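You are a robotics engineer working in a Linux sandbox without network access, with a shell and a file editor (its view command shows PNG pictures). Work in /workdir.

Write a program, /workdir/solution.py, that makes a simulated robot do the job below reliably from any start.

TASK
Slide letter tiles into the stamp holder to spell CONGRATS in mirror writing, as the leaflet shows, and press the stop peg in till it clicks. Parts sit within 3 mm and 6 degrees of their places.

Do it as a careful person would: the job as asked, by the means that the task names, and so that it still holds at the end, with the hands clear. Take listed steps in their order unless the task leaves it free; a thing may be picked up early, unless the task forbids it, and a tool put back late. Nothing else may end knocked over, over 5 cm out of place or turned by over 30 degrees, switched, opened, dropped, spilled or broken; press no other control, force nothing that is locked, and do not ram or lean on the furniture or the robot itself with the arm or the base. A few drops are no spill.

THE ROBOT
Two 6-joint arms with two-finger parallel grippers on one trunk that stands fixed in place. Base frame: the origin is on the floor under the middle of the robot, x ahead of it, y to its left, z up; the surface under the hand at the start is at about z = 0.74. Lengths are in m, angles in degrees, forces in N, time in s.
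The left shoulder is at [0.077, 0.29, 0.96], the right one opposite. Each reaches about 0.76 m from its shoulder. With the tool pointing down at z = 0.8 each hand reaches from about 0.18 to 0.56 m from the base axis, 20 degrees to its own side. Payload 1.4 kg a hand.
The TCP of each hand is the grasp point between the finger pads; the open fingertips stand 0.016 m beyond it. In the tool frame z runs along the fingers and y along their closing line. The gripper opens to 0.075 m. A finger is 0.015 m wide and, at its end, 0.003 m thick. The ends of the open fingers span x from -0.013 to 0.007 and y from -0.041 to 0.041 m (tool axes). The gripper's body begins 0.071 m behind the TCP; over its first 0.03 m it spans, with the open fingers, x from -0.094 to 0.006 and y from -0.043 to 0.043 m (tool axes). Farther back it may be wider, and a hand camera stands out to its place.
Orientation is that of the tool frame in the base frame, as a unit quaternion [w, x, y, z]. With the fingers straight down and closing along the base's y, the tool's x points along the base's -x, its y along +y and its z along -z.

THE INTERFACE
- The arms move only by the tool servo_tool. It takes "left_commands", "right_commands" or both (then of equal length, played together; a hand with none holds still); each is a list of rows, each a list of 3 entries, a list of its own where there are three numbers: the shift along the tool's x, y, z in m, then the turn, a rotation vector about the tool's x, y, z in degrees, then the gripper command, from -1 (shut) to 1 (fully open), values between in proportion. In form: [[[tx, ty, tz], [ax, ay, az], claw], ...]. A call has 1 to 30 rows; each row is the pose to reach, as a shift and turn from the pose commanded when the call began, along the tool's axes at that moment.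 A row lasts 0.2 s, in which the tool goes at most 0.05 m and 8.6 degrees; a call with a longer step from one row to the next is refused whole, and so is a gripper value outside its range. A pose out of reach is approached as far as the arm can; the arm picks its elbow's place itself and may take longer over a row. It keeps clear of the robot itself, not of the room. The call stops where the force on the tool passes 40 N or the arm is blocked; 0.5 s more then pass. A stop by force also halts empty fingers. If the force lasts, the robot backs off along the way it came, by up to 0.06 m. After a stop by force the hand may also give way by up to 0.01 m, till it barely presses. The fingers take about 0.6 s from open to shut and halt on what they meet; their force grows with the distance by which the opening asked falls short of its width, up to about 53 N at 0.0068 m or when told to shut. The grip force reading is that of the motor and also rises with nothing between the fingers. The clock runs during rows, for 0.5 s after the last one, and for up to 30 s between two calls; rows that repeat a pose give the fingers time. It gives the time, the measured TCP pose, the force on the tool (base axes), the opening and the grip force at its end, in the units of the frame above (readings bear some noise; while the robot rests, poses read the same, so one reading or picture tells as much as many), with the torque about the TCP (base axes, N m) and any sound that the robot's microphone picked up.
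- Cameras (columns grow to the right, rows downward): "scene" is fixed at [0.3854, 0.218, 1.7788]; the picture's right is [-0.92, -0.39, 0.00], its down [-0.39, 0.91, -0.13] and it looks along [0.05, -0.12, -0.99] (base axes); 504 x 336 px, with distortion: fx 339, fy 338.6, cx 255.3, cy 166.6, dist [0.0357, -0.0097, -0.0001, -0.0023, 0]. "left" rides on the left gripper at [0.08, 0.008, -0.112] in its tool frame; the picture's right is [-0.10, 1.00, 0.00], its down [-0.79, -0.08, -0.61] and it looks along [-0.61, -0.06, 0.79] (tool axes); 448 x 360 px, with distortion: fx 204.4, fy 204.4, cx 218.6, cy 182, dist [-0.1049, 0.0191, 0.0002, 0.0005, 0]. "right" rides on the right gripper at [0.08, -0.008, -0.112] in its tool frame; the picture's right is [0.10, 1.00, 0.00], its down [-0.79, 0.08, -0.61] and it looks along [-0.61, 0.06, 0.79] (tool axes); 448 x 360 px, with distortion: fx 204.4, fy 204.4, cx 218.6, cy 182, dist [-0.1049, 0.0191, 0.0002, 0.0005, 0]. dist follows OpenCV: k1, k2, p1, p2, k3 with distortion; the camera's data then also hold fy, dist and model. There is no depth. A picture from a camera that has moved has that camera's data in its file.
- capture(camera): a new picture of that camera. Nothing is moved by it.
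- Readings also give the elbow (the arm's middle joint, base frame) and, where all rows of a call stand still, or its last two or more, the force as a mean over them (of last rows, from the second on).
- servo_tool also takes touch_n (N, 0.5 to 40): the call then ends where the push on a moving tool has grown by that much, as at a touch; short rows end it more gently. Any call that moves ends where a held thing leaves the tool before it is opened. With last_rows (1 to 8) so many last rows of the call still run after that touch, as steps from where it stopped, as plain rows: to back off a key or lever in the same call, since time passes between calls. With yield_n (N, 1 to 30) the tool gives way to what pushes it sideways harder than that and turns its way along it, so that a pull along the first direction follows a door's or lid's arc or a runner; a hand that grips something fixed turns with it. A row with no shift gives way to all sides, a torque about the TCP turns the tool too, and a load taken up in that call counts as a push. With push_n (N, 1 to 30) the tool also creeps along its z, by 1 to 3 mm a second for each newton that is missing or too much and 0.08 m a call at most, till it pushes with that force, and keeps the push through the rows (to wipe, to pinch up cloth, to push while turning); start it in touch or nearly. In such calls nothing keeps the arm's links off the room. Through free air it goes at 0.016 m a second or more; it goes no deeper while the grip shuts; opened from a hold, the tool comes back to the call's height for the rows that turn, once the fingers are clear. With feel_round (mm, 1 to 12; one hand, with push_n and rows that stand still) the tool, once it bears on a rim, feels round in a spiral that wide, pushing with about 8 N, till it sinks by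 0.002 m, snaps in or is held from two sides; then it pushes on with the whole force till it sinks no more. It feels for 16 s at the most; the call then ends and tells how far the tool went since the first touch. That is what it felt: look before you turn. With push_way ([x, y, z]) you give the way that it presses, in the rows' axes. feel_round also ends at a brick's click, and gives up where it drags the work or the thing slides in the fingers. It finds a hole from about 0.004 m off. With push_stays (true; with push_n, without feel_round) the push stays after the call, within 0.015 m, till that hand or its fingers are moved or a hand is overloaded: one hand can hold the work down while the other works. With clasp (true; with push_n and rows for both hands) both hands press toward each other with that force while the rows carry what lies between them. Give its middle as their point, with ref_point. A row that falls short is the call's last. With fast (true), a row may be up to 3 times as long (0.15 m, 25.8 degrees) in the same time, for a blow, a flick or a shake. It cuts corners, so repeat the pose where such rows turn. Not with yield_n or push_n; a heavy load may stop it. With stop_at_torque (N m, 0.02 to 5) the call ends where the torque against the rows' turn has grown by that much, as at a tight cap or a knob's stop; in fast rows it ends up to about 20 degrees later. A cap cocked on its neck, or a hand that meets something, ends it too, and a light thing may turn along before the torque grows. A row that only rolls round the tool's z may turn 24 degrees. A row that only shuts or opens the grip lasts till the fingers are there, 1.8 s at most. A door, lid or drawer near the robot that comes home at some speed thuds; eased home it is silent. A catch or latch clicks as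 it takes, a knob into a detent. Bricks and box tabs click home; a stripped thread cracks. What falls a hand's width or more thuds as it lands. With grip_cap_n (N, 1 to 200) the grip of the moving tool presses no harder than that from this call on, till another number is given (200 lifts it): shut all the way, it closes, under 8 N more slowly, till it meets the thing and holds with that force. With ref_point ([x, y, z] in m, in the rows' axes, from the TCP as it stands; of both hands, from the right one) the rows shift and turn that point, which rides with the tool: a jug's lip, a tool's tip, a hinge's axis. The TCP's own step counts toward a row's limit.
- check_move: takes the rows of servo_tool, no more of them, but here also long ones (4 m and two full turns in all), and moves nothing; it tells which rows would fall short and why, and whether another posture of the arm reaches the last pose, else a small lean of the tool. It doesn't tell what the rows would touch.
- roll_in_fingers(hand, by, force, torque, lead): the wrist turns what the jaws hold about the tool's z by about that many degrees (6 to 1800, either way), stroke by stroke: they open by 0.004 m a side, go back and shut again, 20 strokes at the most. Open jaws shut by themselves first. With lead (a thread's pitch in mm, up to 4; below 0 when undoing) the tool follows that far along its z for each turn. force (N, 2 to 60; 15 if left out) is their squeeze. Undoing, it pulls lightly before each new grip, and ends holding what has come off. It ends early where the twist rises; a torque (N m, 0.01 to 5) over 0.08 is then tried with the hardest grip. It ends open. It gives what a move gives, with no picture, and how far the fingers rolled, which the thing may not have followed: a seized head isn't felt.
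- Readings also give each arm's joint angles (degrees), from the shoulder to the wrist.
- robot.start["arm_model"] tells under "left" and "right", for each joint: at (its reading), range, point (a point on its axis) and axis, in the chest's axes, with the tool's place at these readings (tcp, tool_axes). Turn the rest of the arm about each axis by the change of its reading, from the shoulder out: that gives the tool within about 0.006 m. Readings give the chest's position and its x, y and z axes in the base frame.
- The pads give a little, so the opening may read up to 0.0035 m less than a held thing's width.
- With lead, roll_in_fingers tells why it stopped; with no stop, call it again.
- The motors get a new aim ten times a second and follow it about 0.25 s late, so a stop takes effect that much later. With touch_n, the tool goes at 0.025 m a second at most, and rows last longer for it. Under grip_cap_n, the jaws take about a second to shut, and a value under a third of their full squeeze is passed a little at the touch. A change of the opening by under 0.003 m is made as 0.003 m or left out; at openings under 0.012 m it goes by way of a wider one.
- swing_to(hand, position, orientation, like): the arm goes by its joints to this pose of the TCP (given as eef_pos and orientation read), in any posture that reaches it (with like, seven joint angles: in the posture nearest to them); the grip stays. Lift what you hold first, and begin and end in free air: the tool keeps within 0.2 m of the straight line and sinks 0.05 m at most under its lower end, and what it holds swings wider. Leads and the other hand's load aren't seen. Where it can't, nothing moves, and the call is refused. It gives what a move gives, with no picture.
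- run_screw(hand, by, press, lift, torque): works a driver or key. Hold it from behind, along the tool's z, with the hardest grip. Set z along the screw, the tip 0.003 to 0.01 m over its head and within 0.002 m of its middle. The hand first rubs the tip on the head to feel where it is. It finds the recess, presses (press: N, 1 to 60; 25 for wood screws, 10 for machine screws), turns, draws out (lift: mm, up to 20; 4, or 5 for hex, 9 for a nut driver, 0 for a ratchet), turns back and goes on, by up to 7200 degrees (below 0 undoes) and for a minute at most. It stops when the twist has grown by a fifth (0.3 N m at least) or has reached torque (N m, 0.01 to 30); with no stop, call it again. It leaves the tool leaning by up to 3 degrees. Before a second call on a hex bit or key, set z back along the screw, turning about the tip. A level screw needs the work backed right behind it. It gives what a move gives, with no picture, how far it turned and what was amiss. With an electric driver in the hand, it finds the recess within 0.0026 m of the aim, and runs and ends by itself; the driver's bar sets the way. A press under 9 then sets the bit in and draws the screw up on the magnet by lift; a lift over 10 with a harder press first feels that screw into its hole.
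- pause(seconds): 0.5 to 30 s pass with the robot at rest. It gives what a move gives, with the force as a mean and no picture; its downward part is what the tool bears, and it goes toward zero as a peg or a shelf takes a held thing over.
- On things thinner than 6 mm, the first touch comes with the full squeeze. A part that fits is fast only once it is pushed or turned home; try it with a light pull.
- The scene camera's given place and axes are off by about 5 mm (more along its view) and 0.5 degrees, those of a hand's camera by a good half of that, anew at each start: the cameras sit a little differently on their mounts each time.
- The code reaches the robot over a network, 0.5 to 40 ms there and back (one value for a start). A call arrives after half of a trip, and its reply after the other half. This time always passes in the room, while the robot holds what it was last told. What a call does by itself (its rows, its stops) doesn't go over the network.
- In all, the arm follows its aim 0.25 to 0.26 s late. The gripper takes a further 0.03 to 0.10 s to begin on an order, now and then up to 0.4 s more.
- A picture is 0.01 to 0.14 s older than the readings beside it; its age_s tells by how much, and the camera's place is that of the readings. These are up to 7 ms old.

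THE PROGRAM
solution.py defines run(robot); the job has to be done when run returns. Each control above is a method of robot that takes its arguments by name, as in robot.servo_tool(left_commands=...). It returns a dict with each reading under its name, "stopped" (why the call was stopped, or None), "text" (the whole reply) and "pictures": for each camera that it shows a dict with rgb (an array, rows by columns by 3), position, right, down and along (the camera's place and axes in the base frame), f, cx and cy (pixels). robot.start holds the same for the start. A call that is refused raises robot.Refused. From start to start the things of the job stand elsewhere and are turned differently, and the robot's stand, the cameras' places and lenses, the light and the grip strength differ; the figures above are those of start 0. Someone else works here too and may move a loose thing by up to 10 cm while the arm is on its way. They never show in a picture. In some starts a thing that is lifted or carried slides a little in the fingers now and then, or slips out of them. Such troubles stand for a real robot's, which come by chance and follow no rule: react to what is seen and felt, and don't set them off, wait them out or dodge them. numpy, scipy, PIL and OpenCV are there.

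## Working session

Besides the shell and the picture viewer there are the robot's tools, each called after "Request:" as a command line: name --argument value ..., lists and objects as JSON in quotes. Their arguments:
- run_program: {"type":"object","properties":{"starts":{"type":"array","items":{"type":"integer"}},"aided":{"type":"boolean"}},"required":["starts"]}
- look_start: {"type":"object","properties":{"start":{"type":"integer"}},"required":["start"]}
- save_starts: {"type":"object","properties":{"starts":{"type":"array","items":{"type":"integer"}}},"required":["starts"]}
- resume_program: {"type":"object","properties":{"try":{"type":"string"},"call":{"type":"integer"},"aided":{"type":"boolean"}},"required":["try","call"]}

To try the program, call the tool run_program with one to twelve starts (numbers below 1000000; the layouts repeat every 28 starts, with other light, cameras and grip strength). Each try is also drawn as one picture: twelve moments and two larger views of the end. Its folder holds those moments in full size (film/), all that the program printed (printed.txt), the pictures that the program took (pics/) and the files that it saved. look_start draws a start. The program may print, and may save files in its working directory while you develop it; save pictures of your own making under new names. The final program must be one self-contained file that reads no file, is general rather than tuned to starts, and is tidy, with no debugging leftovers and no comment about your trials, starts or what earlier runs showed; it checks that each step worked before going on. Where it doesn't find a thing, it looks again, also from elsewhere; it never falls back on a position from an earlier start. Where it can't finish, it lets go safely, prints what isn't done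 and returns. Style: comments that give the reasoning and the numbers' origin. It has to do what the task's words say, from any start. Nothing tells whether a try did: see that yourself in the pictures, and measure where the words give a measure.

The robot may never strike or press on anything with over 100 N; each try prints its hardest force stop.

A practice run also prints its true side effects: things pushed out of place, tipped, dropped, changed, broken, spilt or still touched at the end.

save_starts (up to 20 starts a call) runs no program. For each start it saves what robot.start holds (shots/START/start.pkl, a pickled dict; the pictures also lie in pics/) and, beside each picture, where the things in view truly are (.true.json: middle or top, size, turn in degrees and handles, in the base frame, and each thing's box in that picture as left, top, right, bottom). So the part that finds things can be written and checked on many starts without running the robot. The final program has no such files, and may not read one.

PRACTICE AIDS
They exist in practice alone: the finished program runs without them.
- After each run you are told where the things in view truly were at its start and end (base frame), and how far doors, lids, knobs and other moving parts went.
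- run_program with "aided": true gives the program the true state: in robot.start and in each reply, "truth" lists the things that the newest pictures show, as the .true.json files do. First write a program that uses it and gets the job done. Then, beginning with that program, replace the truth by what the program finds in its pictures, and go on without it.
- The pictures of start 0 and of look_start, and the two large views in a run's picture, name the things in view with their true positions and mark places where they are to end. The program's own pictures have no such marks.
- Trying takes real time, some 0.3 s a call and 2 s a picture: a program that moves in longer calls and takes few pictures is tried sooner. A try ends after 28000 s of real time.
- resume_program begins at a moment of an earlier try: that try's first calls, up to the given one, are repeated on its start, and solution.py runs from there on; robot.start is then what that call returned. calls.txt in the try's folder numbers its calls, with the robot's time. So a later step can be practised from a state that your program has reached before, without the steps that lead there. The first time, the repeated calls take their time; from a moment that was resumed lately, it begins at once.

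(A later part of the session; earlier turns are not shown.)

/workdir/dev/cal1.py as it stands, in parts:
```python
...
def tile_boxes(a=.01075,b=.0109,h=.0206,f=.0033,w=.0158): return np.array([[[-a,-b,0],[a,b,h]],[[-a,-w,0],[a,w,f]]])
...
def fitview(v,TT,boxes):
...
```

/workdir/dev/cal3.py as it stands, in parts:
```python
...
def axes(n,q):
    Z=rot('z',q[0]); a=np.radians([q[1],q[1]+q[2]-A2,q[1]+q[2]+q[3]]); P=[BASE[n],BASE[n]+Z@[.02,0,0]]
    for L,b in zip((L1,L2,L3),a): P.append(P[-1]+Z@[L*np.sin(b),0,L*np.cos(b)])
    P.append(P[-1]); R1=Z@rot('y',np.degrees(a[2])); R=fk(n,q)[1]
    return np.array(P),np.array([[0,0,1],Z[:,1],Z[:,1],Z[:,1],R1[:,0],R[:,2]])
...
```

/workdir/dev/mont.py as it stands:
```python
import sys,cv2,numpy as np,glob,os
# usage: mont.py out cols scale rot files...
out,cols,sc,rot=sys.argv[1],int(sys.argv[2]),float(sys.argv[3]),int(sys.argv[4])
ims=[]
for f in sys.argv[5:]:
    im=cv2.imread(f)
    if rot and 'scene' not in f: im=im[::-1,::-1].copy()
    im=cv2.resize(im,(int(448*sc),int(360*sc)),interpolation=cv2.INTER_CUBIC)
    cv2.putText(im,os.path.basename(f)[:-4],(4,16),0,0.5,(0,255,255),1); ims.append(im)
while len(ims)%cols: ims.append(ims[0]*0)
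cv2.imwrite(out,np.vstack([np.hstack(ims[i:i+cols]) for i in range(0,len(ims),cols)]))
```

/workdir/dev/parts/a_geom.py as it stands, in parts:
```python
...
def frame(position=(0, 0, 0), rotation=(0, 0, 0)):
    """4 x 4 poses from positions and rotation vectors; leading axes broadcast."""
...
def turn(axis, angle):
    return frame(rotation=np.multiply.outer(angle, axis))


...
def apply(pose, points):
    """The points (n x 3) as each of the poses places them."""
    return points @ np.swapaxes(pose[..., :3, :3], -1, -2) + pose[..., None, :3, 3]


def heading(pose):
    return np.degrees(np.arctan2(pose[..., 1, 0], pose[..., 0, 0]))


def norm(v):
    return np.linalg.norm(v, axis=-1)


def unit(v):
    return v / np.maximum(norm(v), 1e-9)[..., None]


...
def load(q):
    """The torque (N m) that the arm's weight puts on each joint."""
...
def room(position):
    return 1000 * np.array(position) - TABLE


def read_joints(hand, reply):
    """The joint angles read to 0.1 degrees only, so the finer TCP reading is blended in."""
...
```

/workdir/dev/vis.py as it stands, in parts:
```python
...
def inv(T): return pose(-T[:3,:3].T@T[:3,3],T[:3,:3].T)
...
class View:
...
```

```bash
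cd /workdir; python dev/mont.py dev/m.png 4 1.1 1 $(ls runs/012_start7/pics/*_left.png | tail -8) $(ls runs/012_start7/pics/*_right.png | tail -8)
```

```text
(no output)
```

View /workdir/dev/m.png

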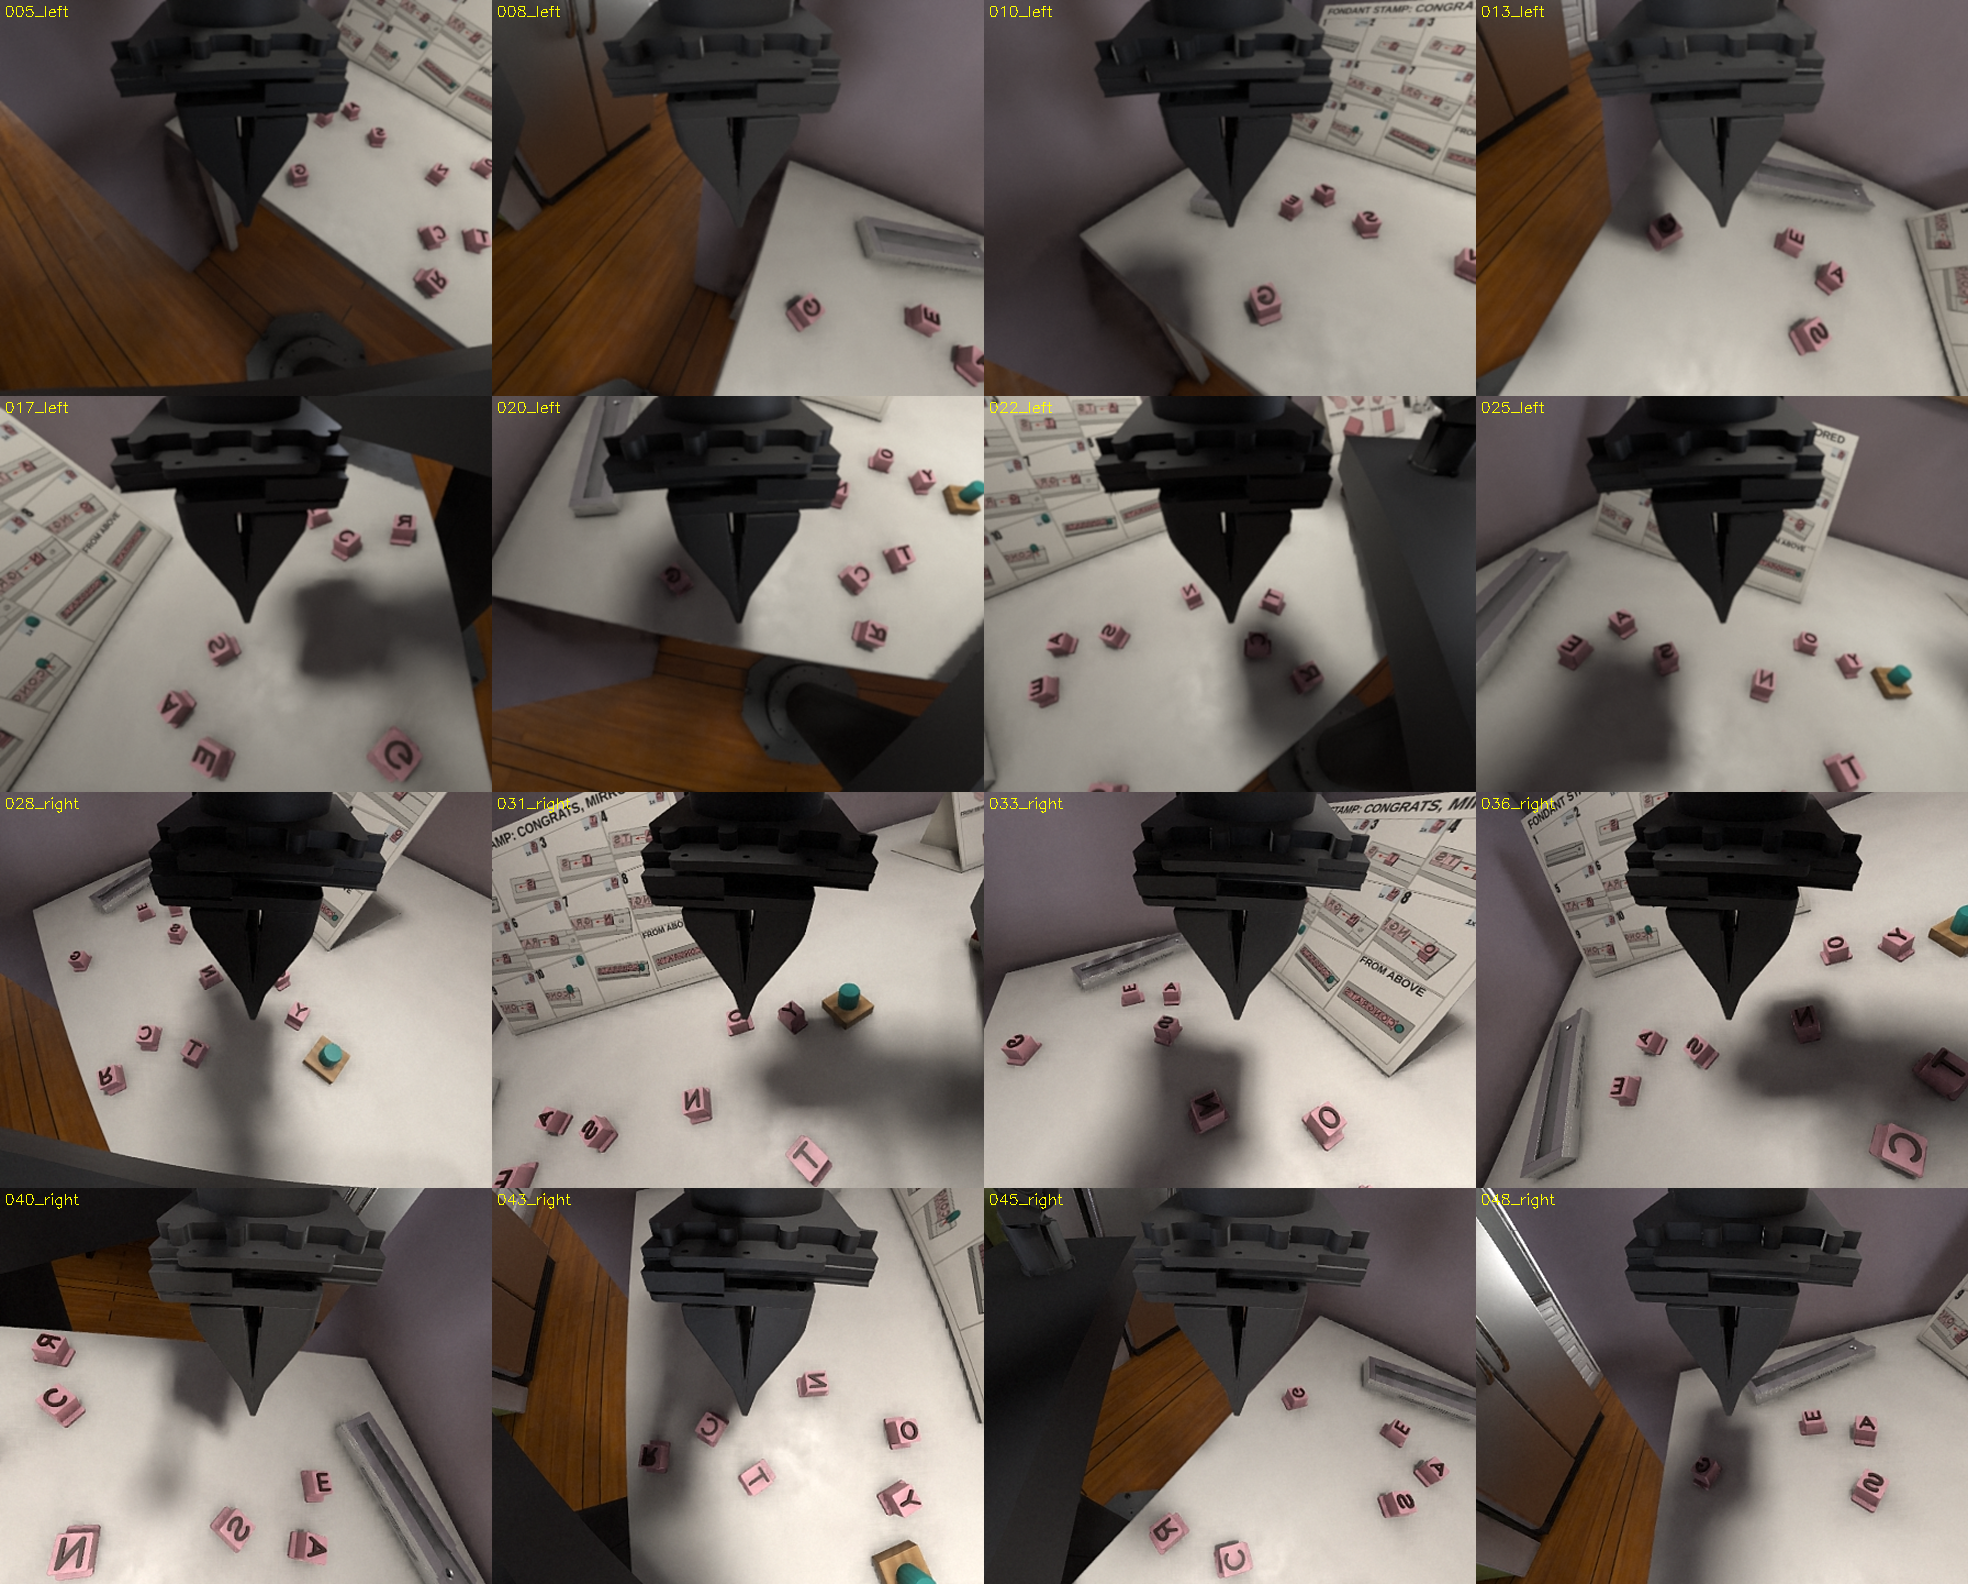

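Request:
run_program --starts '[16,20,22,10,18,13]' --aided true

```text
start 16: the program ran to its end; ended at 70 s after 39 calls; force stops 0; side effects: none; picture: runs/013_start16/film.png
truly, at the start (base frame, m): stamp holder middle [0.522, 0.008, 0.751], turned -127.0 degrees; letter s tile middle [0.739, 0.113, 0.752], turned -151.0 degrees; letter t tile middle [0.445, 0.125, 0.752], turned 148.0 degrees; letter a tile middle [0.535, -0.123, 0.752], turned 36.0 degrees; letter r tile middle [0.488, 0.089, 0.752], turned -5.0 degrees; letter g tile middle [0.702, 0.206, 0.752], turned 110.0 degrees; letter n tile middle [0.515, 0.152, 0.752], turned 0.0 degrees; letter o tile middle [0.571, -0.082, 0.752], turned 166.0 degrees; letter c tile middle [0.314, -0.046, 0.752], turned 102.0 degrees; teal stop peg middle [0.371, -0.097, 0.761], turned 109.0 degrees; peg block middle [0.371, -0.097, 0.747], turned -161.0 degrees; letter y tile middle [0.474, -0.17, 0.752], turned -119.0 degrees; lemon bar middle [0.194, -0.301, 0.753], turned -139.0 degrees; red velvet bar middle [0.258, -0.364, 0.753], turned -126.0 degrees; letter e tile middle [0.658, 0.113, 0.752], turned -144.0 degrees; blondie middle [0.191, -0.424, 0.753], turned -143.0 degrees
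truly, at the end (base frame, m): stamp holder middle [0.522, 0.008, 0.751], turned -127.0 degrees; letter s tile middle [0.739, 0.113, 0.752], turned -151.0 degrees; letter t tile middle [0.445, 0.125, 0.752], turned 148.0 degrees; letter a tile middle [0.535, -0.123, 0.752], turned 36.0 degrees; letter r tile middle [0.488, 0.089, 0.752], turned -5.0 degrees; letter g tile middle [0.702, 0.206, 0.752], turned 110.0 degrees; letter n tile middle [0.515, 0.152, 0.752], turned 0.0 degrees; letter o tile middle [0.571, -0.082, 0.752], turned 166.0 degrees; letter c tile middle [0.314, -0.046, 0.752], turned 102.0 degrees; teal stop peg middle [0.371, -0.097, 0.761], turned 109.0 degrees; red velvet bar middle [0.258, -0.364, 0.753], turned -126.0 degrees; blondie middle [0.191, -0.424, 0.753], turned -143.0 degrees; lemon bar middle [0.194, -0.301, 0.753], turned -139.0 degrees; brownie middle [0.127, -0.361, 0.753], turned -130.0 degrees

start 20: the program ran to its end; ended at 70 s after 39 calls; force stops 0; side effects: none; picture: runs/013_start20/film.png
truly, at the start (base frame, m): stamp holder middle [0.534, 0.095, 0.751], turned -145.0 degrees; letter s tile middle [0.7, 0.048, 0.752], turned -137.0 degrees; letter t tile middle [0.47, 0.16, 0.752], turned 86.0 degrees; letter a tile middle [0.4, 0.125, 0.752], turned -7.0 degrees; letter r tile middle [0.562, -0.084, 0.752], turned -65.0 degrees; letter g tile middle [0.611, 0.242, 0.752], turned -21.0 degrees; letter n tile middle [0.4, -0.102, 0.752], turned 10.0 degrees; letter o tile middle [0.547, 0.28, 0.752], turned 150.0 degrees; letter c tile middle [0.443, -0.033, 0.752], turned -89.0 degrees; teal stop peg middle [0.296, -0.026, 0.761], turned 163.0 degrees; peg block middle [0.296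, -0.026, 0.747], turned -107.0 degrees; letter y tile middle [0.474, -0.099, 0.752], turned -119.0 degrees; lemon bar middle [0.194, -0.23, 0.753], turned -139.0 degrees; red velvet bar middle [0.258, -0.293, 0.753], turned -126.0 degrees; blondie middle [0.191, -0.354, 0.753], turned -143.0 degrees; stamp leaflet middle [0.72, -0.212, 0.873], turned -152.0 degrees
truly, at the end (base frame, m): stamp holder middle [0.534, 0.095, 0.751], turned -145.0 degrees; letter s tile middle [0.7, 0.048, 0.752], turned -137.0 degrees; letter t tile middle [0.47, 0.16, 0.752], turned 86.0 degrees; letter a tile middle [0.4, 0.125, 0.752], turned -7.0 degrees; letter r tile middle [0.562, -0.084, 0.752], turned -65.0 degrees; letter g tile middle [0.611, 0.242, 0.752], turned -21.0 degrees; letter n tile middle [0.4, -0.102, 0.752], turned 10.0 degrees; letter o tile middle [0.547, 0.28, 0.752], turned 150.0 degrees; letter c tile middle [0.443, -0.033, 0.752], turned -89.0 degrees; teal stop peg middle [0.296, -0.026, 0.761], turned 163.0 degrees; red velvet bar middle [0.258, -0.293, 0.753], turned -126.0 degrees; blondie middle [0.191, -0.354, 0.753], turned -143.0 degrees; lemon bar middle [0.194, -0.23, 0.753], turned -139.0 degrees
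truly, parts that move: pink box left front ear turns from 90 (shut) to 0 (open) degrees: -0 at the start, -0 to -0 on the way, -0 at the end

start 22: the program ran to its end; ended at 71 s after 39 calls; force stops 0; side effects: none; picture: runs/013_start22/film.png
truly, at the start (base frame, m): stamp holder middle [0.516, 0.223, 0.751], turned 46.0 degrees; letter s tile middle [0.603, -0.083, 0.752], turned -122.0 degrees; letter t tile middle [0.415, 0.084, 0.752], turned 143.0 degrees; letter a tile middle [0.251, -0.296, 0.752], turned 177.0 degrees; letter r tile middle [0.447, -0.2, 0.752], turned 76.0 degrees; letter g tile middle [0.411, -0.041, 0.752], turned 161.0 degrees; letter n tile middle [0.547, 0.01, 0.752], turned -126.0 degrees; letter o tile middle [0.445, 0.025, 0.752], turned 74.0 degrees; letter c tile middle [0.29, -0.092, 0.752], turned -86.0 degrees; teal stop peg middle [0.247, -0.175, 0.761], turned 148.0 degrees; peg block middle [0.247, -0.175, 0.747], turned -122.0 degrees; letter y tile middle [0.368, -0.205, 0.752], turned -119.0 degrees; letter e tile middle [0.552, 0.078, 0.752], turned -144.0 degrees
truly, at the end (base frame, m): stamp holder middle [0.516, 0.223, 0.751], turned 46.0 degrees; letter s tile middle [0.603, -0.083, 0.752], turned -122.0 degrees; letter t tile middle [0.415, 0.084, 0.752], turned 143.0 degrees; letter a tile middle [0.251, -0.296, 0.752], turned 177.0 degrees; letter r tile middle [0.447, -0.2, 0.752], turned 76.0 degrees; letter g tile middle [0.411, -0.041, 0.752], turned 161.0 degrees; letter n tile middle [0.547, 0.01, 0.752], turned -126.0 degrees; letter o tile middle [0.445, 0.025, 0.752], turned 74.0 degrees; letter c tile middle [0.29, -0.092, 0.752], turned -86.0 degrees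; teal stop peg middle [0.247, -0.175, 0.761], turned 148.0 degrees; red velvet bar middle [0.152, -0.4, 0.753], turned -126.0 degrees; letter y tile middle [0.368, -0.205, 0.752], turned -119.0 degrees; peg block middle [0.247, -0.175, 0.747], turned -122.0 degrees

start 10: the program ran to its end; ended at 70 s after 39 calls; force stops 0; side effects: none; picture: runs/013_start10/film.png
truly, at the start (base frame, m): stamp holder middle [0.395, -0.086, 0.751], turned -33.0 degrees; letter s tile middle [0.649, -0.035, 0.752], turned -110.0 degrees; letter t tile middle [0.445, 0.041, 0.752], turned -128.0 degrees; letter a tile middle [0.337, -0.2, 0.752], turned -155.0 degrees; letter r tile middle [0.705, 0.097, 0.752], turned -4.0 degrees; letter g tile middle [0.499, 0.081, 0.752], turned -179.0 degrees; letter n tile middle [0.525, -0.227, 0.752], turned -79.0 degrees; letter o tile middle [0.26, -0.113, 0.752], turned 146.0 degrees; letter c tile middle [0.554, -0.178, 0.752], turned -102.0 degrees; teal stop peg middle [0.25, -0.245, 0.761], turned 127.0 degrees; peg block middle [0.25, -0.245, 0.747], turned -143.0 degrees; letter y tile middle [0.403, -0.24, 0.752], turned -119.0 degrees; letter e tile middle [0.587, 0.042, 0.752], turned -144.0 degrees; red velvet bar middle [0.187, -0.435, 0.753], turned -126.0 degrees; stamp leaflet middle [0.667, -0.304, 0.873], turned -132.0 degrees
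truly, at the end (base frame, m): stamp holder middle [0.395, -0.086, 0.751], turned -33.0 degrees; letter s tile middle [0.649, -0.035, 0.752], turned -110.0 degrees; letter t tile middle [0.445, 0.041, 0.752], turned -128.0 degrees; letter a tile middle [0.337, -0.2, 0.752], turned -155.0 degrees; letter r tile middle [0.705, 0.097, 0.752], turned -4.0 degrees; letter g tile middle [0.499, 0.081, 0.752], turned -179.0 degrees; letter n tile middle [0.525, -0.227, 0.752], turned -79.0 degrees; letter o tile middle [0.26, -0.113, 0.752], turned 146.0 degrees; letter c tile middle [0.554, -0.178, 0.752], turned -102.0 degrees; teal stop peg middle [0.25, -0.245, 0.761], turned 127.0 degrees; red velvet bar middle [0.187, -0.435, 0.753], turned -126.0 degrees; peg block middle [0.25, -0.245, 0.747], turned -143.0 degrees; letter y tile middle [0.403, -0.24, 0.752], turned -119.0 degrees; blondie middle [0.12, -0.495, 0.753], turned -143.0 degrees

start 18: the program ran to its end; ended at 70 s after 39 calls; force stops 0; side effects: none; picture: runs/013_start18/film.png
truly, at the start (base frame, m): stamp holder middle [0.41, 0.071, 0.751], turned -121.0 degrees; letter s tile middle [0.66, 0.102, 0.752], turned -164.0 degrees; letter t tile middle [0.355, -0.107, 0.752], turned 30.0 degrees; letter a tile middle [0.477, -0.084, 0.752], turned -100.0 degrees; letter r tile middle [0.601, -0.05, 0.752], turned 24.0 degrees; letter g tile middle [0.178, -0.203, 0.752], turned 159.0 degrees; letter n tile middle [0.407, -0.059, 0.752], turned 130.0 degrees; letter o tile middle [0.606, 0.266, 0.752], turned -91.0 degrees; letter c tile middle [0.708, 0.134, 0.752], turned 42.0 degrees; teal stop peg middle [0.229, -0.16, 0.761], turned 112.0 degrees; letter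 y tile middle [0.403, -0.17, 0.752], turned -119.0 degrees; peg block middle [0.229, -0.16, 0.747], turned -158.0 degrees; letter e tile middle [0.587, 0.113, 0.752], turned -144.0 degrees; red velvet bar middle [0.187, -0.364, 0.753], turned -126.0 degrees
truly, at the end (base frame, m): stamp holder middle [0.41, 0.071, 0.751], turned -121.0 degrees; letter s tile middle [0.66, 0.102, 0.752], turned -164.0 degrees; letter t tile middle [0.355, -0.107, 0.752], turned 30.0 degrees; letter a tile middle [0.477, -0.084, 0.752], turned -100.0 degrees; letter r tile middle [0.601, -0.05, 0.752], turned 24.0 degrees; letter g tile middle [0.178, -0.203, 0.752], turned 159.0 degrees; letter n tile middle [0.407, -0.059, 0.752], turned 130.0 degrees; letter o tile middle [0.606, 0.266, 0.752], turned -91.0 degrees; letter c tile middle [0.708, 0.134, 0.752], turned 42.0 degrees; teal stop peg middle [0.229, -0.16, 0.761], turned 112.0 degrees; red velvet bar middle [0.187, -0.364, 0.753], turned -126.0 degrees; peg block middle [0.229, -0.16, 0.747], turned -158.0 degrees; letter y tile middle [0.403, -0.17, 0.752], turned -119.0 degrees
truly, parts that move: pink box inner wall turns from 90 (shut) to 0 (open) degrees: -0 at the start, -0 to -0 on the way, -0 at the end; pink box wall top turns from 90 (shut) to 0 (open) degrees: -0 at the start, -0 to -0 on the way, -0 at the end

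start 13: the program ran to its end; ended at 70 s after 39 calls; force stops 0; side effects: none; picture: runs/013_start13/film.png
truly, at the start (base frame, m): stamp holder middle [0.4, -0.087, 0.751], turned -48.0 degrees; letter s tile middle [0.618, 0.083, 0.752], turned -124.0 degrees; letter t tile middle [0.564, -0.134, 0.752], turned 151.0 degrees; letter a tile middle [0.509, 0.056, 0.752], turned -139.0 degrees; letter r tile middle [0.646, 0.18, 0.752], turned 117.0 degrees; letter g tile middle [0.545, -0.001, 0.752], turned 63.0 degrees; letter n tile middle [0.492, -0.22, 0.752], turned 142.0 degrees; letter o tile middle [0.448, -0.041, 0.752], turned -145.0 degrees; letter c tile middle [0.445, 0.107, 0.752], turned -148.0 degrees; teal stop peg middle [0.263, -0.221, 0.761], turned 135.0 degrees; peg block middle [0.263, -0.221, 0.747], turned -135.0 degrees; letter y tile middle [0.403, -0.24, 0.752], turned -119.0 degrees; letter e tile middle [0.587, 0.042, 0.752], turned -144.0 degrees; red velvet bar middle [0.187, -0.435, 0.753], turned -126.0 degrees
truly, at the end (base frame, m): stamp holder middle [0.4, -0.087, 0.751], turned -48.0 degrees; letter s tile middle [0.618, 0.083, 0.752], turned -124.0 degrees; letter t tile middle [0.564, -0.134, 0.752], turned 151.0 degrees; letter a tile middle [0.509, 0.056, 0.752], turned -139.0 degrees; letter r tile middle [0.646, 0.18, 0.752], turned 117.0 degrees; letter g tile middle [0.545, -0.001, 0.752], turned 63.0 degrees; letter n tile middle [0.492, -0.22, 0.752], turned 142.0 degrees; letter o tile middle [0.448, -0.041, 0.752], turned -145.0 degrees; letter c tile middle [0.445, 0.107, 0.752], turned -148.0 degrees; teal stop peg middle [0.263, -0.221, 0.761], turned 135.0 degrees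; red velvet bar middle [0.187, -0.435, 0.753], turned -126.0 degrees; lemon bar middle [0.124, -0.371, 0.753], turned -139.0 degrees; peg block middle [0.263, -0.221, 0.747], turned -135.0 degrees; letter y tile middle [0.403, -0.24, 0.752], turned -119.0 degrees; blondie middle [0.12, -0.495, 0.753], turned -143.0 degrees
```

```bash
cd /workdir; cat > dev/parts/b_shapes.py <<'EOF'
# --------------------------------------------------------------------------- shapes
# All sizes were measured in calibrated close-ups. Each thing's origin is the middle of
# its underside.


def box(x0, x1, y0, y1, z0, z1):
    return np.array(list(itertools.product((x0, x1), (y0, y1), (z0, z1))), float)


def level(outline, z):
    return np.array([(x, y, z) for x, y in outline], float)


def prism(outline, z0, z1):
    return np.vstack([level(outline, z0), level(outline, z1)])


def arc(x, y, rx, ry, start=0, end=360):
    angles = np.radians(np.linspace(start, end, round(abs(end - start) / 22.5) + 1))
    return [(x + rx * np.cos(a), y + ry * np.sin(a)) for a in angles]


def wires(outline, z0, z1):
    """All edges of the prism over a closed outline."""
    low, high = level(outline, z0), level(outline, z1)
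    return [low, high, *zip(low[1:], high[1:])]


def pieces(lines, length):
    """Cut polylines into pieces of about this length; gives their middles and spans."""
    middles, spans = [], []
    for a, b in (pair for line in lines for pair in zip(line, line[1:])):
        a, span = np.array(a, float), np.subtract(b, a)
        n = max(1, round(norm(span) / length))
        middles += [a + span * (i + 0.5) / n for i in range(n)]
        spans += [span / n] * n
    return np.array(middles), np.array(spans)


class Solid:
    """A union of convex parts, each given by its corners."""

    def __init__(self, *parts):
        faces = [np.unique(ConvexHull(part).equations.round(5), axis=0) for part in parts]
        self.parts, self.corners = parts, np.vstack(parts)
        self.faces = np.vstack(faces)
        self.firsts = np.cumsum([0] + [len(f) for f in faces[:-1]])

    def heights(self, points):
        return points @ self.faces[:, :3].T + self.faces[:, 3]

    def distance(self, points):
        """Negative inside; outside never more than the true distance."""
        return np.maximum.reduceat(self.heights(points), self.firsts, -1).min(-1)

    def entry(self, eye, points, swell=0.0):
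        """Where the rays from the eye (0) through the points (1) enter; inf if never."""
        a, b = self.heights(eye) - swell, self.heights(points) - swell
        t = a / np.where(a == b, -1e-9, a - b)
        enter = np.maximum.reduceat(np.where(a > b, t, -np.inf), self.firsts, -1)
        leave = np.minimum.reduceat(np.where(a > b, np.inf, t), self.firsts, -1)
        return np.where((enter < leave) & (leave > 0), enter, np.inf).min(-1)


# A tile is a pink cube on a foot that stands out along y, with a dark letter on top.
TILE_X, TILE_Y, TILE_TOP, FOOT_Y, FOOT_TOP, LETTER_Z = 10.75, 10.9, 20.6, 15.8, 3.3, 22.0
BODY, FOOT = ([(TILE_X, y), (-TILE_X, y), (-TILE_X, -y), (TILE_X, -y), (TILE_X, y)]
              for y in (TILE_Y, FOOT_Y))
TILE = Solid(prism(BODY, 0, TILE_TOP), prism(FOOT, 0, FOOT_TOP))
TILE_EDGES = pieces(wires(BODY, 0, TILE_TOP) + wires(FOOT, 0, FOOT_TOP), 5)
# The middle lines of the letters, mirrored as on the tiles, upright along y. E and Y
# are spare tiles: they are known so as not to be taken for others.
STROKE = 2.6
HALF_S = [(-5, 5), (-3, 6.8), (0, 7.4), (3, 6.6), (5.3, 4.6), (5.8, 2.6), (4, 0.7), (0, 0)]
GLYPHS = {
    "S": [HALF_S, [(-x, -y) for x, y in HALF_S]],
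    "T": [[(-6.6, 7.4), (6.6, 7.4)], [(0, 7.4), (0, -7.4)]],
    "A": [[(-6.8, -7.4), (0, 7.4), (6.8, -7.4)], [(-4.5, -3), (4.5, -3)]],
    "R": [[(5, -7.4), (5, 7.4), *arc(-1.5, 3.45, 4, 3.95, 90, 270), (5, -0.5)],
          [(-1, -1), (-6, -7.4)]],
    "G": [[*arc(0.5, 0, 6.3, 7.4, 135, -175), (-0.2, -0.7)]],
    "N": [[(-5.75, 7.4), (-5.75, -7.4), (5.75, 7.4), (5.75, -7.4)]],
    "O": [arc(0, 0, 6.5, 7.4)],
    "C": [arc(-0.4, 0, 6.6, 7.4, -135, 135)],
    "E": [[(-5, 7.4), (5, 7.4), (5, -7.4), (-5, -7.4)], [(5, 0), (-3.3, 0)]],
    "Y": [[(-6, 7.4), (0, 0), (6, 7.4)], [(0, 0), (0, -7.4)]],
}
GLYPH_LINES = {letter: pieces([level(line, LETTER_Z) for line in lines], 3)
               for letter, lines in GLYPHS.items()}
REVERSIBLE = "SNO"  # these look the same upside down
WORD = "CONGRATS"[::-1]  # the leaflet's order: the S goes in first, to the closed end

# The holder is a T slot along x, closed at -x. At +x its lips are cut away, which leaves
# a flared bay for loading, with the peg's hole in its floor.
END, FLANK, FLOOR, WALL_TOP, LIP_TOP = 111, 29, 14, 18.1, 21
STOP, SLOT, LIP_END, THROAT, MOUTH, HOLE = -101.2, 11.7, 73.1, 16.4, 18.5, 87.1
LIP = [(STOP, SLOT), (67.6, SLOT), (LIP_END, 14.5), (LIP_END, FLANK), (-END, FLANK)]
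WALL = [(LIP_END, FLANK), (LIP_END, THROAT), (END, MOUTH), (END, FLANK), (LIP_END, FLANK)]
MIRROR = np.array([1, -1, 1])
HALF_PARTS = [prism(LIP, WALL_TOP, LIP_TOP), prism(WALL, 0, WALL_TOP),
              box(-END, LIP_END, THROAT, FLANK, 0, WALL_TOP)]
HALF_LINES = [level([(STOP, 0), *LIP, (-END, 0)], LIP_TOP), level(LIP[:2], WALL_TOP),
              level(WALL, WALL_TOP), level([*WALL[1:3], (END, 0)], FLOOR),
              level([(-END, 0), (-END, FLANK), (END, FLANK), (END, 0)], 0),
              level([(STOP, 0), (STOP, SLOT)], FLOOR), prism([(END, MOUTH)], FLOOR, WALL_TOP),
              prism([(END, FLANK)], 0, WALL_TOP), prism([(-END, FLANK)], 0, LIP_TOP)]
HOLDER = Solid(box(-END, END, -FLANK, FLANK, 0, FLOOR), box(-END, STOP, -FLANK, FLANK, 0, LIP_TOP),
               *HALF_PARTS, *(part * MIRROR for part in HALF_PARTS))
HOLDER_EDGES = pieces([*HALF_LINES, *(line * MIRROR for line in HALF_LINES),
                       level(arc(HOLE, 0, 5.5, 5.5), FLOOR)], 9)

# The peg is a teal knob on a pin; it stands in a wooden block as high as the holder's floor.
PIN, KNOB, PEG_TOP = 8, 11, 30
PEG = Solid(prism(arc(0, 0, KNOB, KNOB), PIN, PEG_TOP), prism(arc(0, 0, 4, 4), 0, PIN))
PEG_EDGES = pieces(wires(arc(0, 0, KNOB, KNOB), PIN, PEG_TOP), 6)
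BLOCK = Solid(prism(arc(0, 0, 29, 29), 0, FLOOR))  # 40 mm square, turned any way

SOLIDS = {"holder": HOLDER, "peg": PEG, **dict.fromkeys(GLYPHS, TILE)}
EDGES = {"holder": HOLDER_EDGES, "peg": PEG_EDGES, **dict.fromkeys(GLYPHS, TILE_EDGES)}

TIP = 16  # the fingertips stand this far beyond the TCP
FULL_WIDTH = 75


def gripper(width):
    """Wedge fingers at this opening, their slides, the body and its motor, in tool axes."""
    y = width / 2
    finger = np.vstack([box(-4, 6, y, y + 3, TIP, TIP), box(-55, 6, y, y + 28, -60, -60)])
    return Solid(finger, finger * MIRROR, box(-60, 6, -y - 30, y + 30, -72, -58),
                 box(-94, 6, -43, 43, -102, -68), box(-76, -12, -32, 32, -200, -100))


EOF
cat > dev/parts/c_picture.py <<'EOF'
# ------------------------------------------------------------------------- pictures


def templates():
    """Every letter at every 5 degrees, as a zero-mean unit pattern within the top face."""
    grid = np.arange(-10, 11.0)
    spots = np.stack(np.meshgrid(grid, grid, [0], indexing="ij"), -1).reshape(-1, 3)
    disc = norm(spots) < 10.5
    turned = apply(turn(-Z, YAWS), spots[disc])[..., None, :2]
    patterns = []
    for lines in GLYPHS.values():
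        dots = pieces(lines, 0.7)[0]
        ink = np.clip((STROKE / 2 - norm(turned - dots).min(-1)) / 2 + 0.5, 0, 1)
        patterns.append(unit(ink - ink.mean(-1, keepdims=True)))
    return disc, np.array(patterns)


YAWS = np.arange(0, 360, 5.0)
DISC, TEMPLATES = templates()
BEARINGS = np.array(arc(0, 0, 1, 1, 0, 157.5))


class Picture:
    """One picture of a hand camera, and the arm's state as it was taken."""

    def __init__(self, data, hand, q, aim, width):
        self.hand, self.q, self.aim, self.gripper = hand, q, aim, gripper(width)
        self.focal = np.array([data["f"], data["fy"]])
        self.centre = np.array([data["cx"], data["cy"]])
        self.lens = np.array(data["dist"], float)
        rgb = np.asarray(data["rgb"], np.float32)
        self.size = np.array(rgb.shape[1::-1])
        # The brightest unsaturated pixels are the grey table; they give the colour cast.
        bright = rgb.mean(2)
        grey = (bright < 245) & (np.ptp(rgb, axis=2) < 0.3 * bright)
        grey &= bright >= np.percentile(bright[grey], 70) if grey.any() else False
        if grey.any():
            rgb = rgb / np.median(rgb[grey] / bright[grey][:, None], 0)
        self.light = rgb.mean(2)
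        self.red, self.blue = rgb[..., 0] - rgb[..., 1], rgb[..., 2] - rgb[..., 1]

    def project(self, points):
        """Pixels of points in the camera's frame. The lens model holds up to r2 = 3.5."""
        xy = points[..., :2] / np.maximum(points[..., 2:], 1)
        r2 = np.minimum((xy * xy).sum(-1, keepdims=True), 3.5)
        k1, k2, p1, p2, k3 = self.lens
        bent = xy * (1 + r2 * (k1 + r2 * (k2 + r2 * k3)))
        bent += 2 * xy.prod(-1, keepdims=True) * (p1, p2) + (r2 + 2 * xy * xy) * (p2, p1)
        return bent * self.focal + self.centre

    def shows(self, points, margin=5):
        pixels = self.project(points)
        return (points[..., 2] > 30) & ((pixels > margin) & (pixels < self.size - margin)).all(-1)

    def meet(self, camera, pixel, z):
        """Where the ray through a pixel meets the height z; None if it points up."""
        flat = ((pixel - self.centre) / self.focal).reshape(1, 1, 2)
        ray = camera[:3, :3] @ np.append(cv2.undistortPoints(flat, np.eye(3), self.lens), 1)
        return camera[:3, 3] + ray * (z - camera[2, 3]) / ray[2] if ray[2] < -0.1 else None

    def sample(self, image, pixels):
        return ndimage.map_coordinates(image, [pixels[..., 1], pixels[..., 0]], order=1,
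                                       mode="nearest")

    def blobs(self, colour):
        """The pixels of each patch of "pink" or "teal" that lies wholly in the picture."""
        red, blue, light = (cv2.GaussianBlur(c, (0, 0), 0.8)
                            for c in (self.red, self.blue, self.light + 8))
        # Tiles are a third redder than green; wood is so too, but lacks their blue.
        mask = (red > 0.19 * light) & (blue > 0) if colour == "pink" else red < -0.3 * light
        mask = ndimage.binary_fill_holes(ndimage.binary_closing(mask))
        count, labels, stats, _ = cv2.connectedComponentsWithStats(mask.astype(np.uint8))
        return [np.argwhere(labels == k)[:, ::-1] for k in range(1, count)
                if 30 < stats[k, 4] < 9000 and (stats[k, :2] > 2).all()
                and (stats[k, :2] + stats[k, 2:4] < self.size - 2).all()]

    def misfit(self, camera, blob, solid, poses):
        """By what share a blob's widths in eight directions differ from the solid's."""
        seen = np.ptp(blob @ BEARINGS.T, axis=0)
        due = np.ptp(self.project(apply(inv(camera) @ poses, solid.corners)) @ BEARINGS.T, axis=-2)
        return np.sqrt(((seen - due) ** 2).mean(-1)) / due.mean(-1)

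    def detail(self, camera, point):
        """Pixels per mm on a level surface at a point, the foreshortened way."""
        ray = camera[..., :3, 3] - point
        return self.focal[0] * ray[..., 2] / norm(ray) ** 2

    def read_tile(self, camera, blob):
        """The best fitting letter and pose for a blob, the fit and its lead over the rest."""
        middle = self.meet(camera, blob.mean(0), 9)
        if middle is None:
            return None
        middle[2] = 0
        # The outline tells the foot's direction, which an O alone would not.
        misfit = self.misfit(camera, blob, TILE, frame(middle) @ turn(Z, YAWS))
        if misfit.min() > 0.16:
            return None
        grid = np.arange(-13, 14.0)
        spots = middle + np.stack(np.meshgrid(grid, grid, [LETTER_Z], indexing="ij"), -1)
        top = self.sample(self.light, self.project(apply(inv(camera), spots[:, :, 0])))
        windows = np.lib.stride_tricks.sliding_window_view(-top, (21, 21)).reshape(49, -1)[:, DISC]
        match = TEMPLATES @ unit(windows - windows.mean(1, keepdims=True)).T
        score = match - 1.5 * (misfit - misfit.min())[:, None]
        letter, yaw, shift = np.unravel_index(score.argmax(), score.shape)
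        lead = score.max() - np.delete(score, letter, 0).max()
        pose = frame(middle + (shift // 7 - 3, shift % 7 - 3, 0), YAWS[yaw] * Z)
        return list(GLYPHS)[letter], pose, score.max(), lead

    def responses(self, kind, pixels, spans, normals, offsets):
        """How clearly an edge of this kind lies at each offset along each normal; 1 will do.

        Contrast is taken relative to the light there, so that shadows do not matter.
        """
        along = np.linspace(-0.35, 0.35, 5)[:, None] * spans[:, None, None]
        spots = pixels[:, None, None] + offsets[:, None, None] * normals[:, None, None] + along
        light = self.sample(self.light, spots).mean(2)

        def slope(profile, sigma, order):
            return ndimage.gaussian_filter1d(profile, sigma / STEP, 1, order, mode="nearest") / STEP**order

        ambient = slope(light, 2, 0) + 12
        if kind == "metal":  # shiny: a step either way, or a thin line
            return np.hypot(slope(light, 0.6, 1), 1.3 * slope(light, 0.75, 2)) / ambient / 0.025
        if kind == "ink":
            return slope(light, 1.0, 2) / ambient / 0.04
        colour = self.sample(self.red, spots).mean(2) * (1 if kind == "pink" else -1)
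        return -slope(colour, 0.7, 1) / ambient / 0.04


STEP = 0.25  # px between the samples across an edge


EOF
cat > dev/build.py <<'EOF'
import glob
open('/workdir/dev/main.py','w').write(''.join(open(f).read() for f in sorted(glob.glob('/workdir/dev/parts/[a-z]_*.py'))).rstrip()+'\n')
EOF
cat > dev/data.py <<'EOF'
import sys,pickle,glob,time; sys.path.insert(0,'/workdir/dev')
import build
from main import *
np.set_printoptions(suppress=True,precision=2,linewidth=200)
def truths(tr):
    T={}
    for t in tr:
        n=t['name']; n=n[7].upper() if 'tile' in n else {'stamp holder':'holder','teal stop peg':'peg'}.get(n)
        if n: T[n]=frame([t['centre'][0]*1e3,t['centre'][1]*1e3,round(t['foot_top_z'][0]*1e3-740)],t['yaw']*Z)
    return T
def survey(run):
    log=pickle.load(open(f'/workdir/runs/{run}/log.pkl','rb')); T={}
    if isinstance(log,dict): log=log['log']
    else: log=[dict(hand=e['arm'],q=read_joints(e['arm'],e['last']),aim=e['qc'],reply=e['last'],pic=e['r']['pictures'][e['cam']],truth=e['r']['truth'],width=e['last'][e['arm']+'_grip_width']*1e3) for e in log if e['kind']=='cap' and e['cam']==e['arm']]
    for e in log: T={**T,**truths(e['truth'])}; e['T']=T
    for e in log: e['T']={**T,**e['T']}; e['P']=Picture(e['pic'],e['hand'],e['q'],e['aim'],e['width'])
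    return log
RUNS=[r.split('/')[-1] for r in sorted(glob.glob('/workdir/runs/01[23]_*'))]
def told(p): return frame(room(p['position']),Rotation.from_matrix(np.array([p['right'],p['down'],p['along']]).T).as_rotvec(degrees=True))
EOF
cat > dev/t1.py <<'EOF'
from data import *
rows=[]; t0=time.time()
for run in RUNS:
  for i,e in enumerate(survey(run)):
    P=e['P']; cam=told(e['pic'])
    for b in P.blobs('pink'):
        r=P.read_tile(cam,b)
        if r is None: continue
        l,T,sc,lead=r; t=e['T'][l] if l in e['T'] else frame(); d=norm(T[:2,3]-t[:2,3]); per=180 if l in REVERSIBLE else 360
        dy=(heading(T)-heading(t)+per/2)%per-per/2; rng=norm(T[:3,3]-cam[:3,3])
        rows.append((P.detail(cam,T[:3,3]),sc,lead,d<20+.15*rng and abs(dy)<20,dy,d,run,i,l))
print(time.time()-t0)
A=np.array([r[:6] for r in rows],float)
for lo,hi in ((0,.2),(.2,.3),(.3,.4),(.4,.5),(.5,.7),(.7,3)):
    k=(A[:,0]>lo)&(A[:,0]<=hi); g=k&(A[:,3]>0); b=k&(A[:,3]==0)
    print(lo,hi,g.sum(),b.sum(),'good',np.percentile(A[g,1],[5,25,50]),np.percentile(A[g,2],[5,25,50]),A[g,4].std().round(1),'bad',np.percentile(A[b,1],[50,90,100]) if b.any() else '')
for r in rows:
    if not r[3] and r[1]>.68 and r[0]>.2: print(np.array(r[:6],float),r[6:])
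for l in GLYPHS: k=np.array([r[8]==l and r[3] and r[0]>.45 for r in rows]); print(l,k.sum(),np.percentile(A[k,1],[10,50]),np.percentile(A[k,2],[10,50]))
EOF
cd dev; python t1.py
```

```text
5.895797252655029
0 0.2 18 55 good [0.53 0.6  0.66] [0.02 0.03 0.12] 6.2 bad [0.47 0.58 0.66]
0.2 0.3 65 10 good [0.57 0.67 0.73] [0.02 0.07 0.1 ] 4.6 bad [0.55 0.68 0.73]
0.3 0.4 71 3 good [0.69 0.76 0.79] [0.05 0.12 0.16] 3.8 bad [0.73 0.78 0.79]
0.4 0.5 72 0 good [0.71 0.79 0.84] [0.07 0.12 0.17] 3.1 bad 
0.5 0.7 120 7 good [0.72 0.83 0.87] [0.09 0.14 0.17] 2.7 bad [0.52 0.61 0.66]
0.7 3 62 2 good [0.72 0.86 0.89] [0.1  0.14 0.2 ] 2.6 bad [0.55 0.66 0.68]
[ 0.32  0.73  0.07  0.   25.   23.89] ('012_start4', 2, 'O')
[  0.28   0.73   0.11   0.   -60.    31.91] ('012_start4', 12, 'O')
[ 0.36  0.79  0.09  0.   25.   22.89] ('012_start7', 7, 'O')
[  0.72   0.68   0.02   0.   -14.   179.64] ('013_start22', 7, 'C')
S 8 [0.71 0.78] [0.08 0.12]
T 38 [0.85 0.91] [0.18 0.22]
A 33 [0.84 0.87] [0.13 0.17]
R 13 [0.74 0.85] [0.19 0.28]
G 21 [0.71 0.84] [0.1  0.13]
N 25 [0.76 0.83] [0.14 0.24]
O 17 [0.78 0.87] [0.05 0.12]
C 37 [0.77 0.87] [0.13 0.19]
E 12 [0.83 0.85] [0.26 0.28]
Y 21 [0.85 0.89] [0.11 0.18]
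```

```bash
cd /workdir/dev; cat > t2.py <<'EOF'
from data import *
import cal1,vis
rows=[]; ims=[]
for run in RUNS[::2]:
  for i,e in enumerate(survey(run)):
    P=e['P']; TT={l:vis.pose(T[:3,3]/1e3+[0,0,.74],T[:3,:3]) for l,T in e['T'].items() if len(l)==1}
    f=cal1.fitview(vis.View(e['pic']),TT,cal1.tile_boxes())
    if f is None: continue
    cam=inv(f[0]); cam[:3,3]=room(cam[:3,3]); B=P.blobs('pink'); C=np.array([b.mean(0) for b in B]+[[-99,-99]]); cam0=told(e['pic'])
    for l,T in e['T'].items():
        if len(l)>1: continue
        p=apply(inv(cam)@T,np.array([[0,0,9.]]))
        if not P.shows(p,20)[0]: continue
        d=norm(C-P.project(p)); k=d.argmin()
        if d[k]>3: continue
        seen=np.ptp(B[k]@BEARINGS.T,axis=0); due=np.ptp(P.project(apply(inv(cam)@T,TILE.corners))@BEARINGS.T,axis=0)
        m=P.meet(cam0,C[k],9); top=P.project(apply(inv(cam)@T,np.array([[9,9,20.],[-9,9,20],[9,-9,20],[-9,-9,20]])*[.85,.85,1]))
        rows.append((P.detail(cam,T[:3,3]),(seen-due).mean(),(seen-due).std(),due.mean(),norm(m-cam0[:3,3])/norm(T[:3,3]+9*Z-cam[:3,3]) if m is not None else 1,np.median(P.red[B[k][:,1],B[k][:,0]]/(P.light[B[k][:,1],B[k][:,0]]+8))))
A=np.array(rows); print(len(A))
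for lo,hi in ((0,.2),(.2,.3),(.3,.4),(.4,.5),(.5,.7),(.7,3)):
    k=(A[:,0]>lo)&(A[:,0]<=hi); print(lo,k.sum(),*np.percentile(A[k,1:],[5,50,95],axis=0).T)
EOF
python t2.py
```

```text
421
0 41 [-5.45 -3.73 -3.33] [0.56 0.8  1.61] [14.16 16.55 21.46] [0.92 0.96 1.2 ] [0.28 0.29 0.32]
0.2 91 [-5.21 -4.15 -3.41] [0.48 0.85 1.54] [17.31 20.29 27.44] [0.92 0.96 1.12] [0.28 0.29 0.32]
0.3 75 [-4.89 -4.08 -3.37] [0.5  0.82 1.12] [20.23 24.3  30.9 ] [0.93 0.99 1.11] [0.28 0.3  0.32]
0.4 73 [-4.96 -4.07 -3.19] [0.55 0.77 1.33] [22.09 26.94 33.24] [0.94 1.   1.08] [0.26 0.28 0.3 ]
0.5 103 [-5.16 -4.2  -3.31] [0.55 0.8  1.37] [25.27 29.71 37.85] [0.95 1.   1.07] [0.24 0.28 0.3 ]
0.7 38 [-5.54 -4.26 -2.58] [0.64 0.96 1.46] [30.7  36.74 50.36] [0.96 1.01 1.06] [0.21 0.25 0.3 ]
```

```bash
cd /workdir/dev; sed -i 's/red > 0.19 \* light/red > 0.15 * light/' parts/c_picture.py; python t2.py
```

```text
425
0 41 [-4.57 -2.94 -2.37] [0.45 0.8  1.26] [14.16 16.55 21.46] [0.92 0.96 1.21] [0.27 0.29 0.31]
0.2 91 [-4.12 -3.08 -2.49] [0.48 0.76 1.4 ] [17.31 20.29 27.44] [0.92 0.96 1.12] [0.27 0.29 0.31]
0.3 75 [-3.67 -3.11 -2.55] [0.52 0.79 1.02] [20.23 24.3  30.9 ] [0.93 0.99 1.11] [0.27 0.29 0.31]
0.4 73 [-3.64 -3.21 -2.5 ] [0.51 0.76 1.04] [22.09 26.94 33.24] [0.94 1.   1.08] [0.25 0.28 0.29]
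0.5 103 [-3.78 -3.13 -2.33] [0.54 0.83 1.22] [25.27 29.71 37.85] [0.95 1.   1.07] [0.24 0.27 0.3 ]
0.7 42 [-3.92 -3.18 -1.3 ] [0.61 0.94 1.35] [29.8  36.74 49.71] [0.96 1.01 1.06] [0.2  0.24 0.3 ]
```

```bash
cd /workdir/dev; python - <<'EOF'
s=open('parts/c_picture.py').read()
a=s.index('    def misfit'); b=s.index('    def detail')
s=s[:a]+'''    def misfit(self, camera, blob, solid, poses):
        """How badly a blob's widths in eight directions suit the solid at each pose.

        Size counts less than shape, as it goes with the camera's uncertain height.
        """
        seen = np.ptp(blob @ BEARINGS.T, axis=0) + 3  # the colour test trims 3 px off
        due = np.ptp(self.project(apply(inv(camera) @ poses, solid.corners)) @ BEARINGS.T, axis=-2)
        ratio = np.log(seen / np.maximum(due, 1))
        return np.hypot(ratio.std(-1), ratio.mean(-1) / 3)

'''+s[b:]
s=s.replace("misfit.min() > 0.16","misfit.min() > 0.08").replace("match - 1.5 * (misfit","match - 2.5 * (misfit")
open('parts/c_picture.py','w').write(s)
EOF
python t1.py
```

```text
5.98429012298584
0 0.2 35 86 good [0.53 0.59 0.65] [0.02 0.05 0.08] 6.2 bad [0.53 0.6  0.69]
0.2 0.3 154 27 good [0.55 0.64 0.71] [0.02 0.06 0.1 ] 4.6 bad [0.53 0.6  0.63]
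0.3 0.4 168 11 good [0.64 0.75 0.78] [0.06 0.1  0.14] 3.6 bad [0.43 0.58 0.63]
0.4 0.5 141 3 good [0.72 0.8  0.83] [0.07 0.13 0.17] 3.3 bad [0.59 0.62 0.62]
0.5 0.7 191 8 good [0.73 0.83 0.87] [0.1  0.15 0.19] 3.0 bad [0.47 0.59 0.65]
0.7 3 85 2 good [0.76 0.85 0.89] [0.1  0.15 0.19] 3.2 bad [0.56 0.67 0.7 ]
[  0.72   0.7    0.04   0.   -19.   179.39] ('013_start22', 7, 'C')
S 11 [0.72 0.78] [0.09 0.13]
T 53 [0.85 0.91] [0.18 0.23]
A 46 [0.84 0.87] [0.13 0.16]
R 23 [0.79 0.84] [0.22 0.29]
G 28 [0.73 0.85] [0.1  0.13]
N 48 [0.76 0.82] [0.14 0.24]
O 32 [0.76 0.86] [0.08 0.12]
C 55 [0.78 0.87] [0.15 0.18]
E 18 [0.83 0.85] [0.17 0.28]
Y 37 [0.85 0.9 ] [0.13 0.2 ]
```

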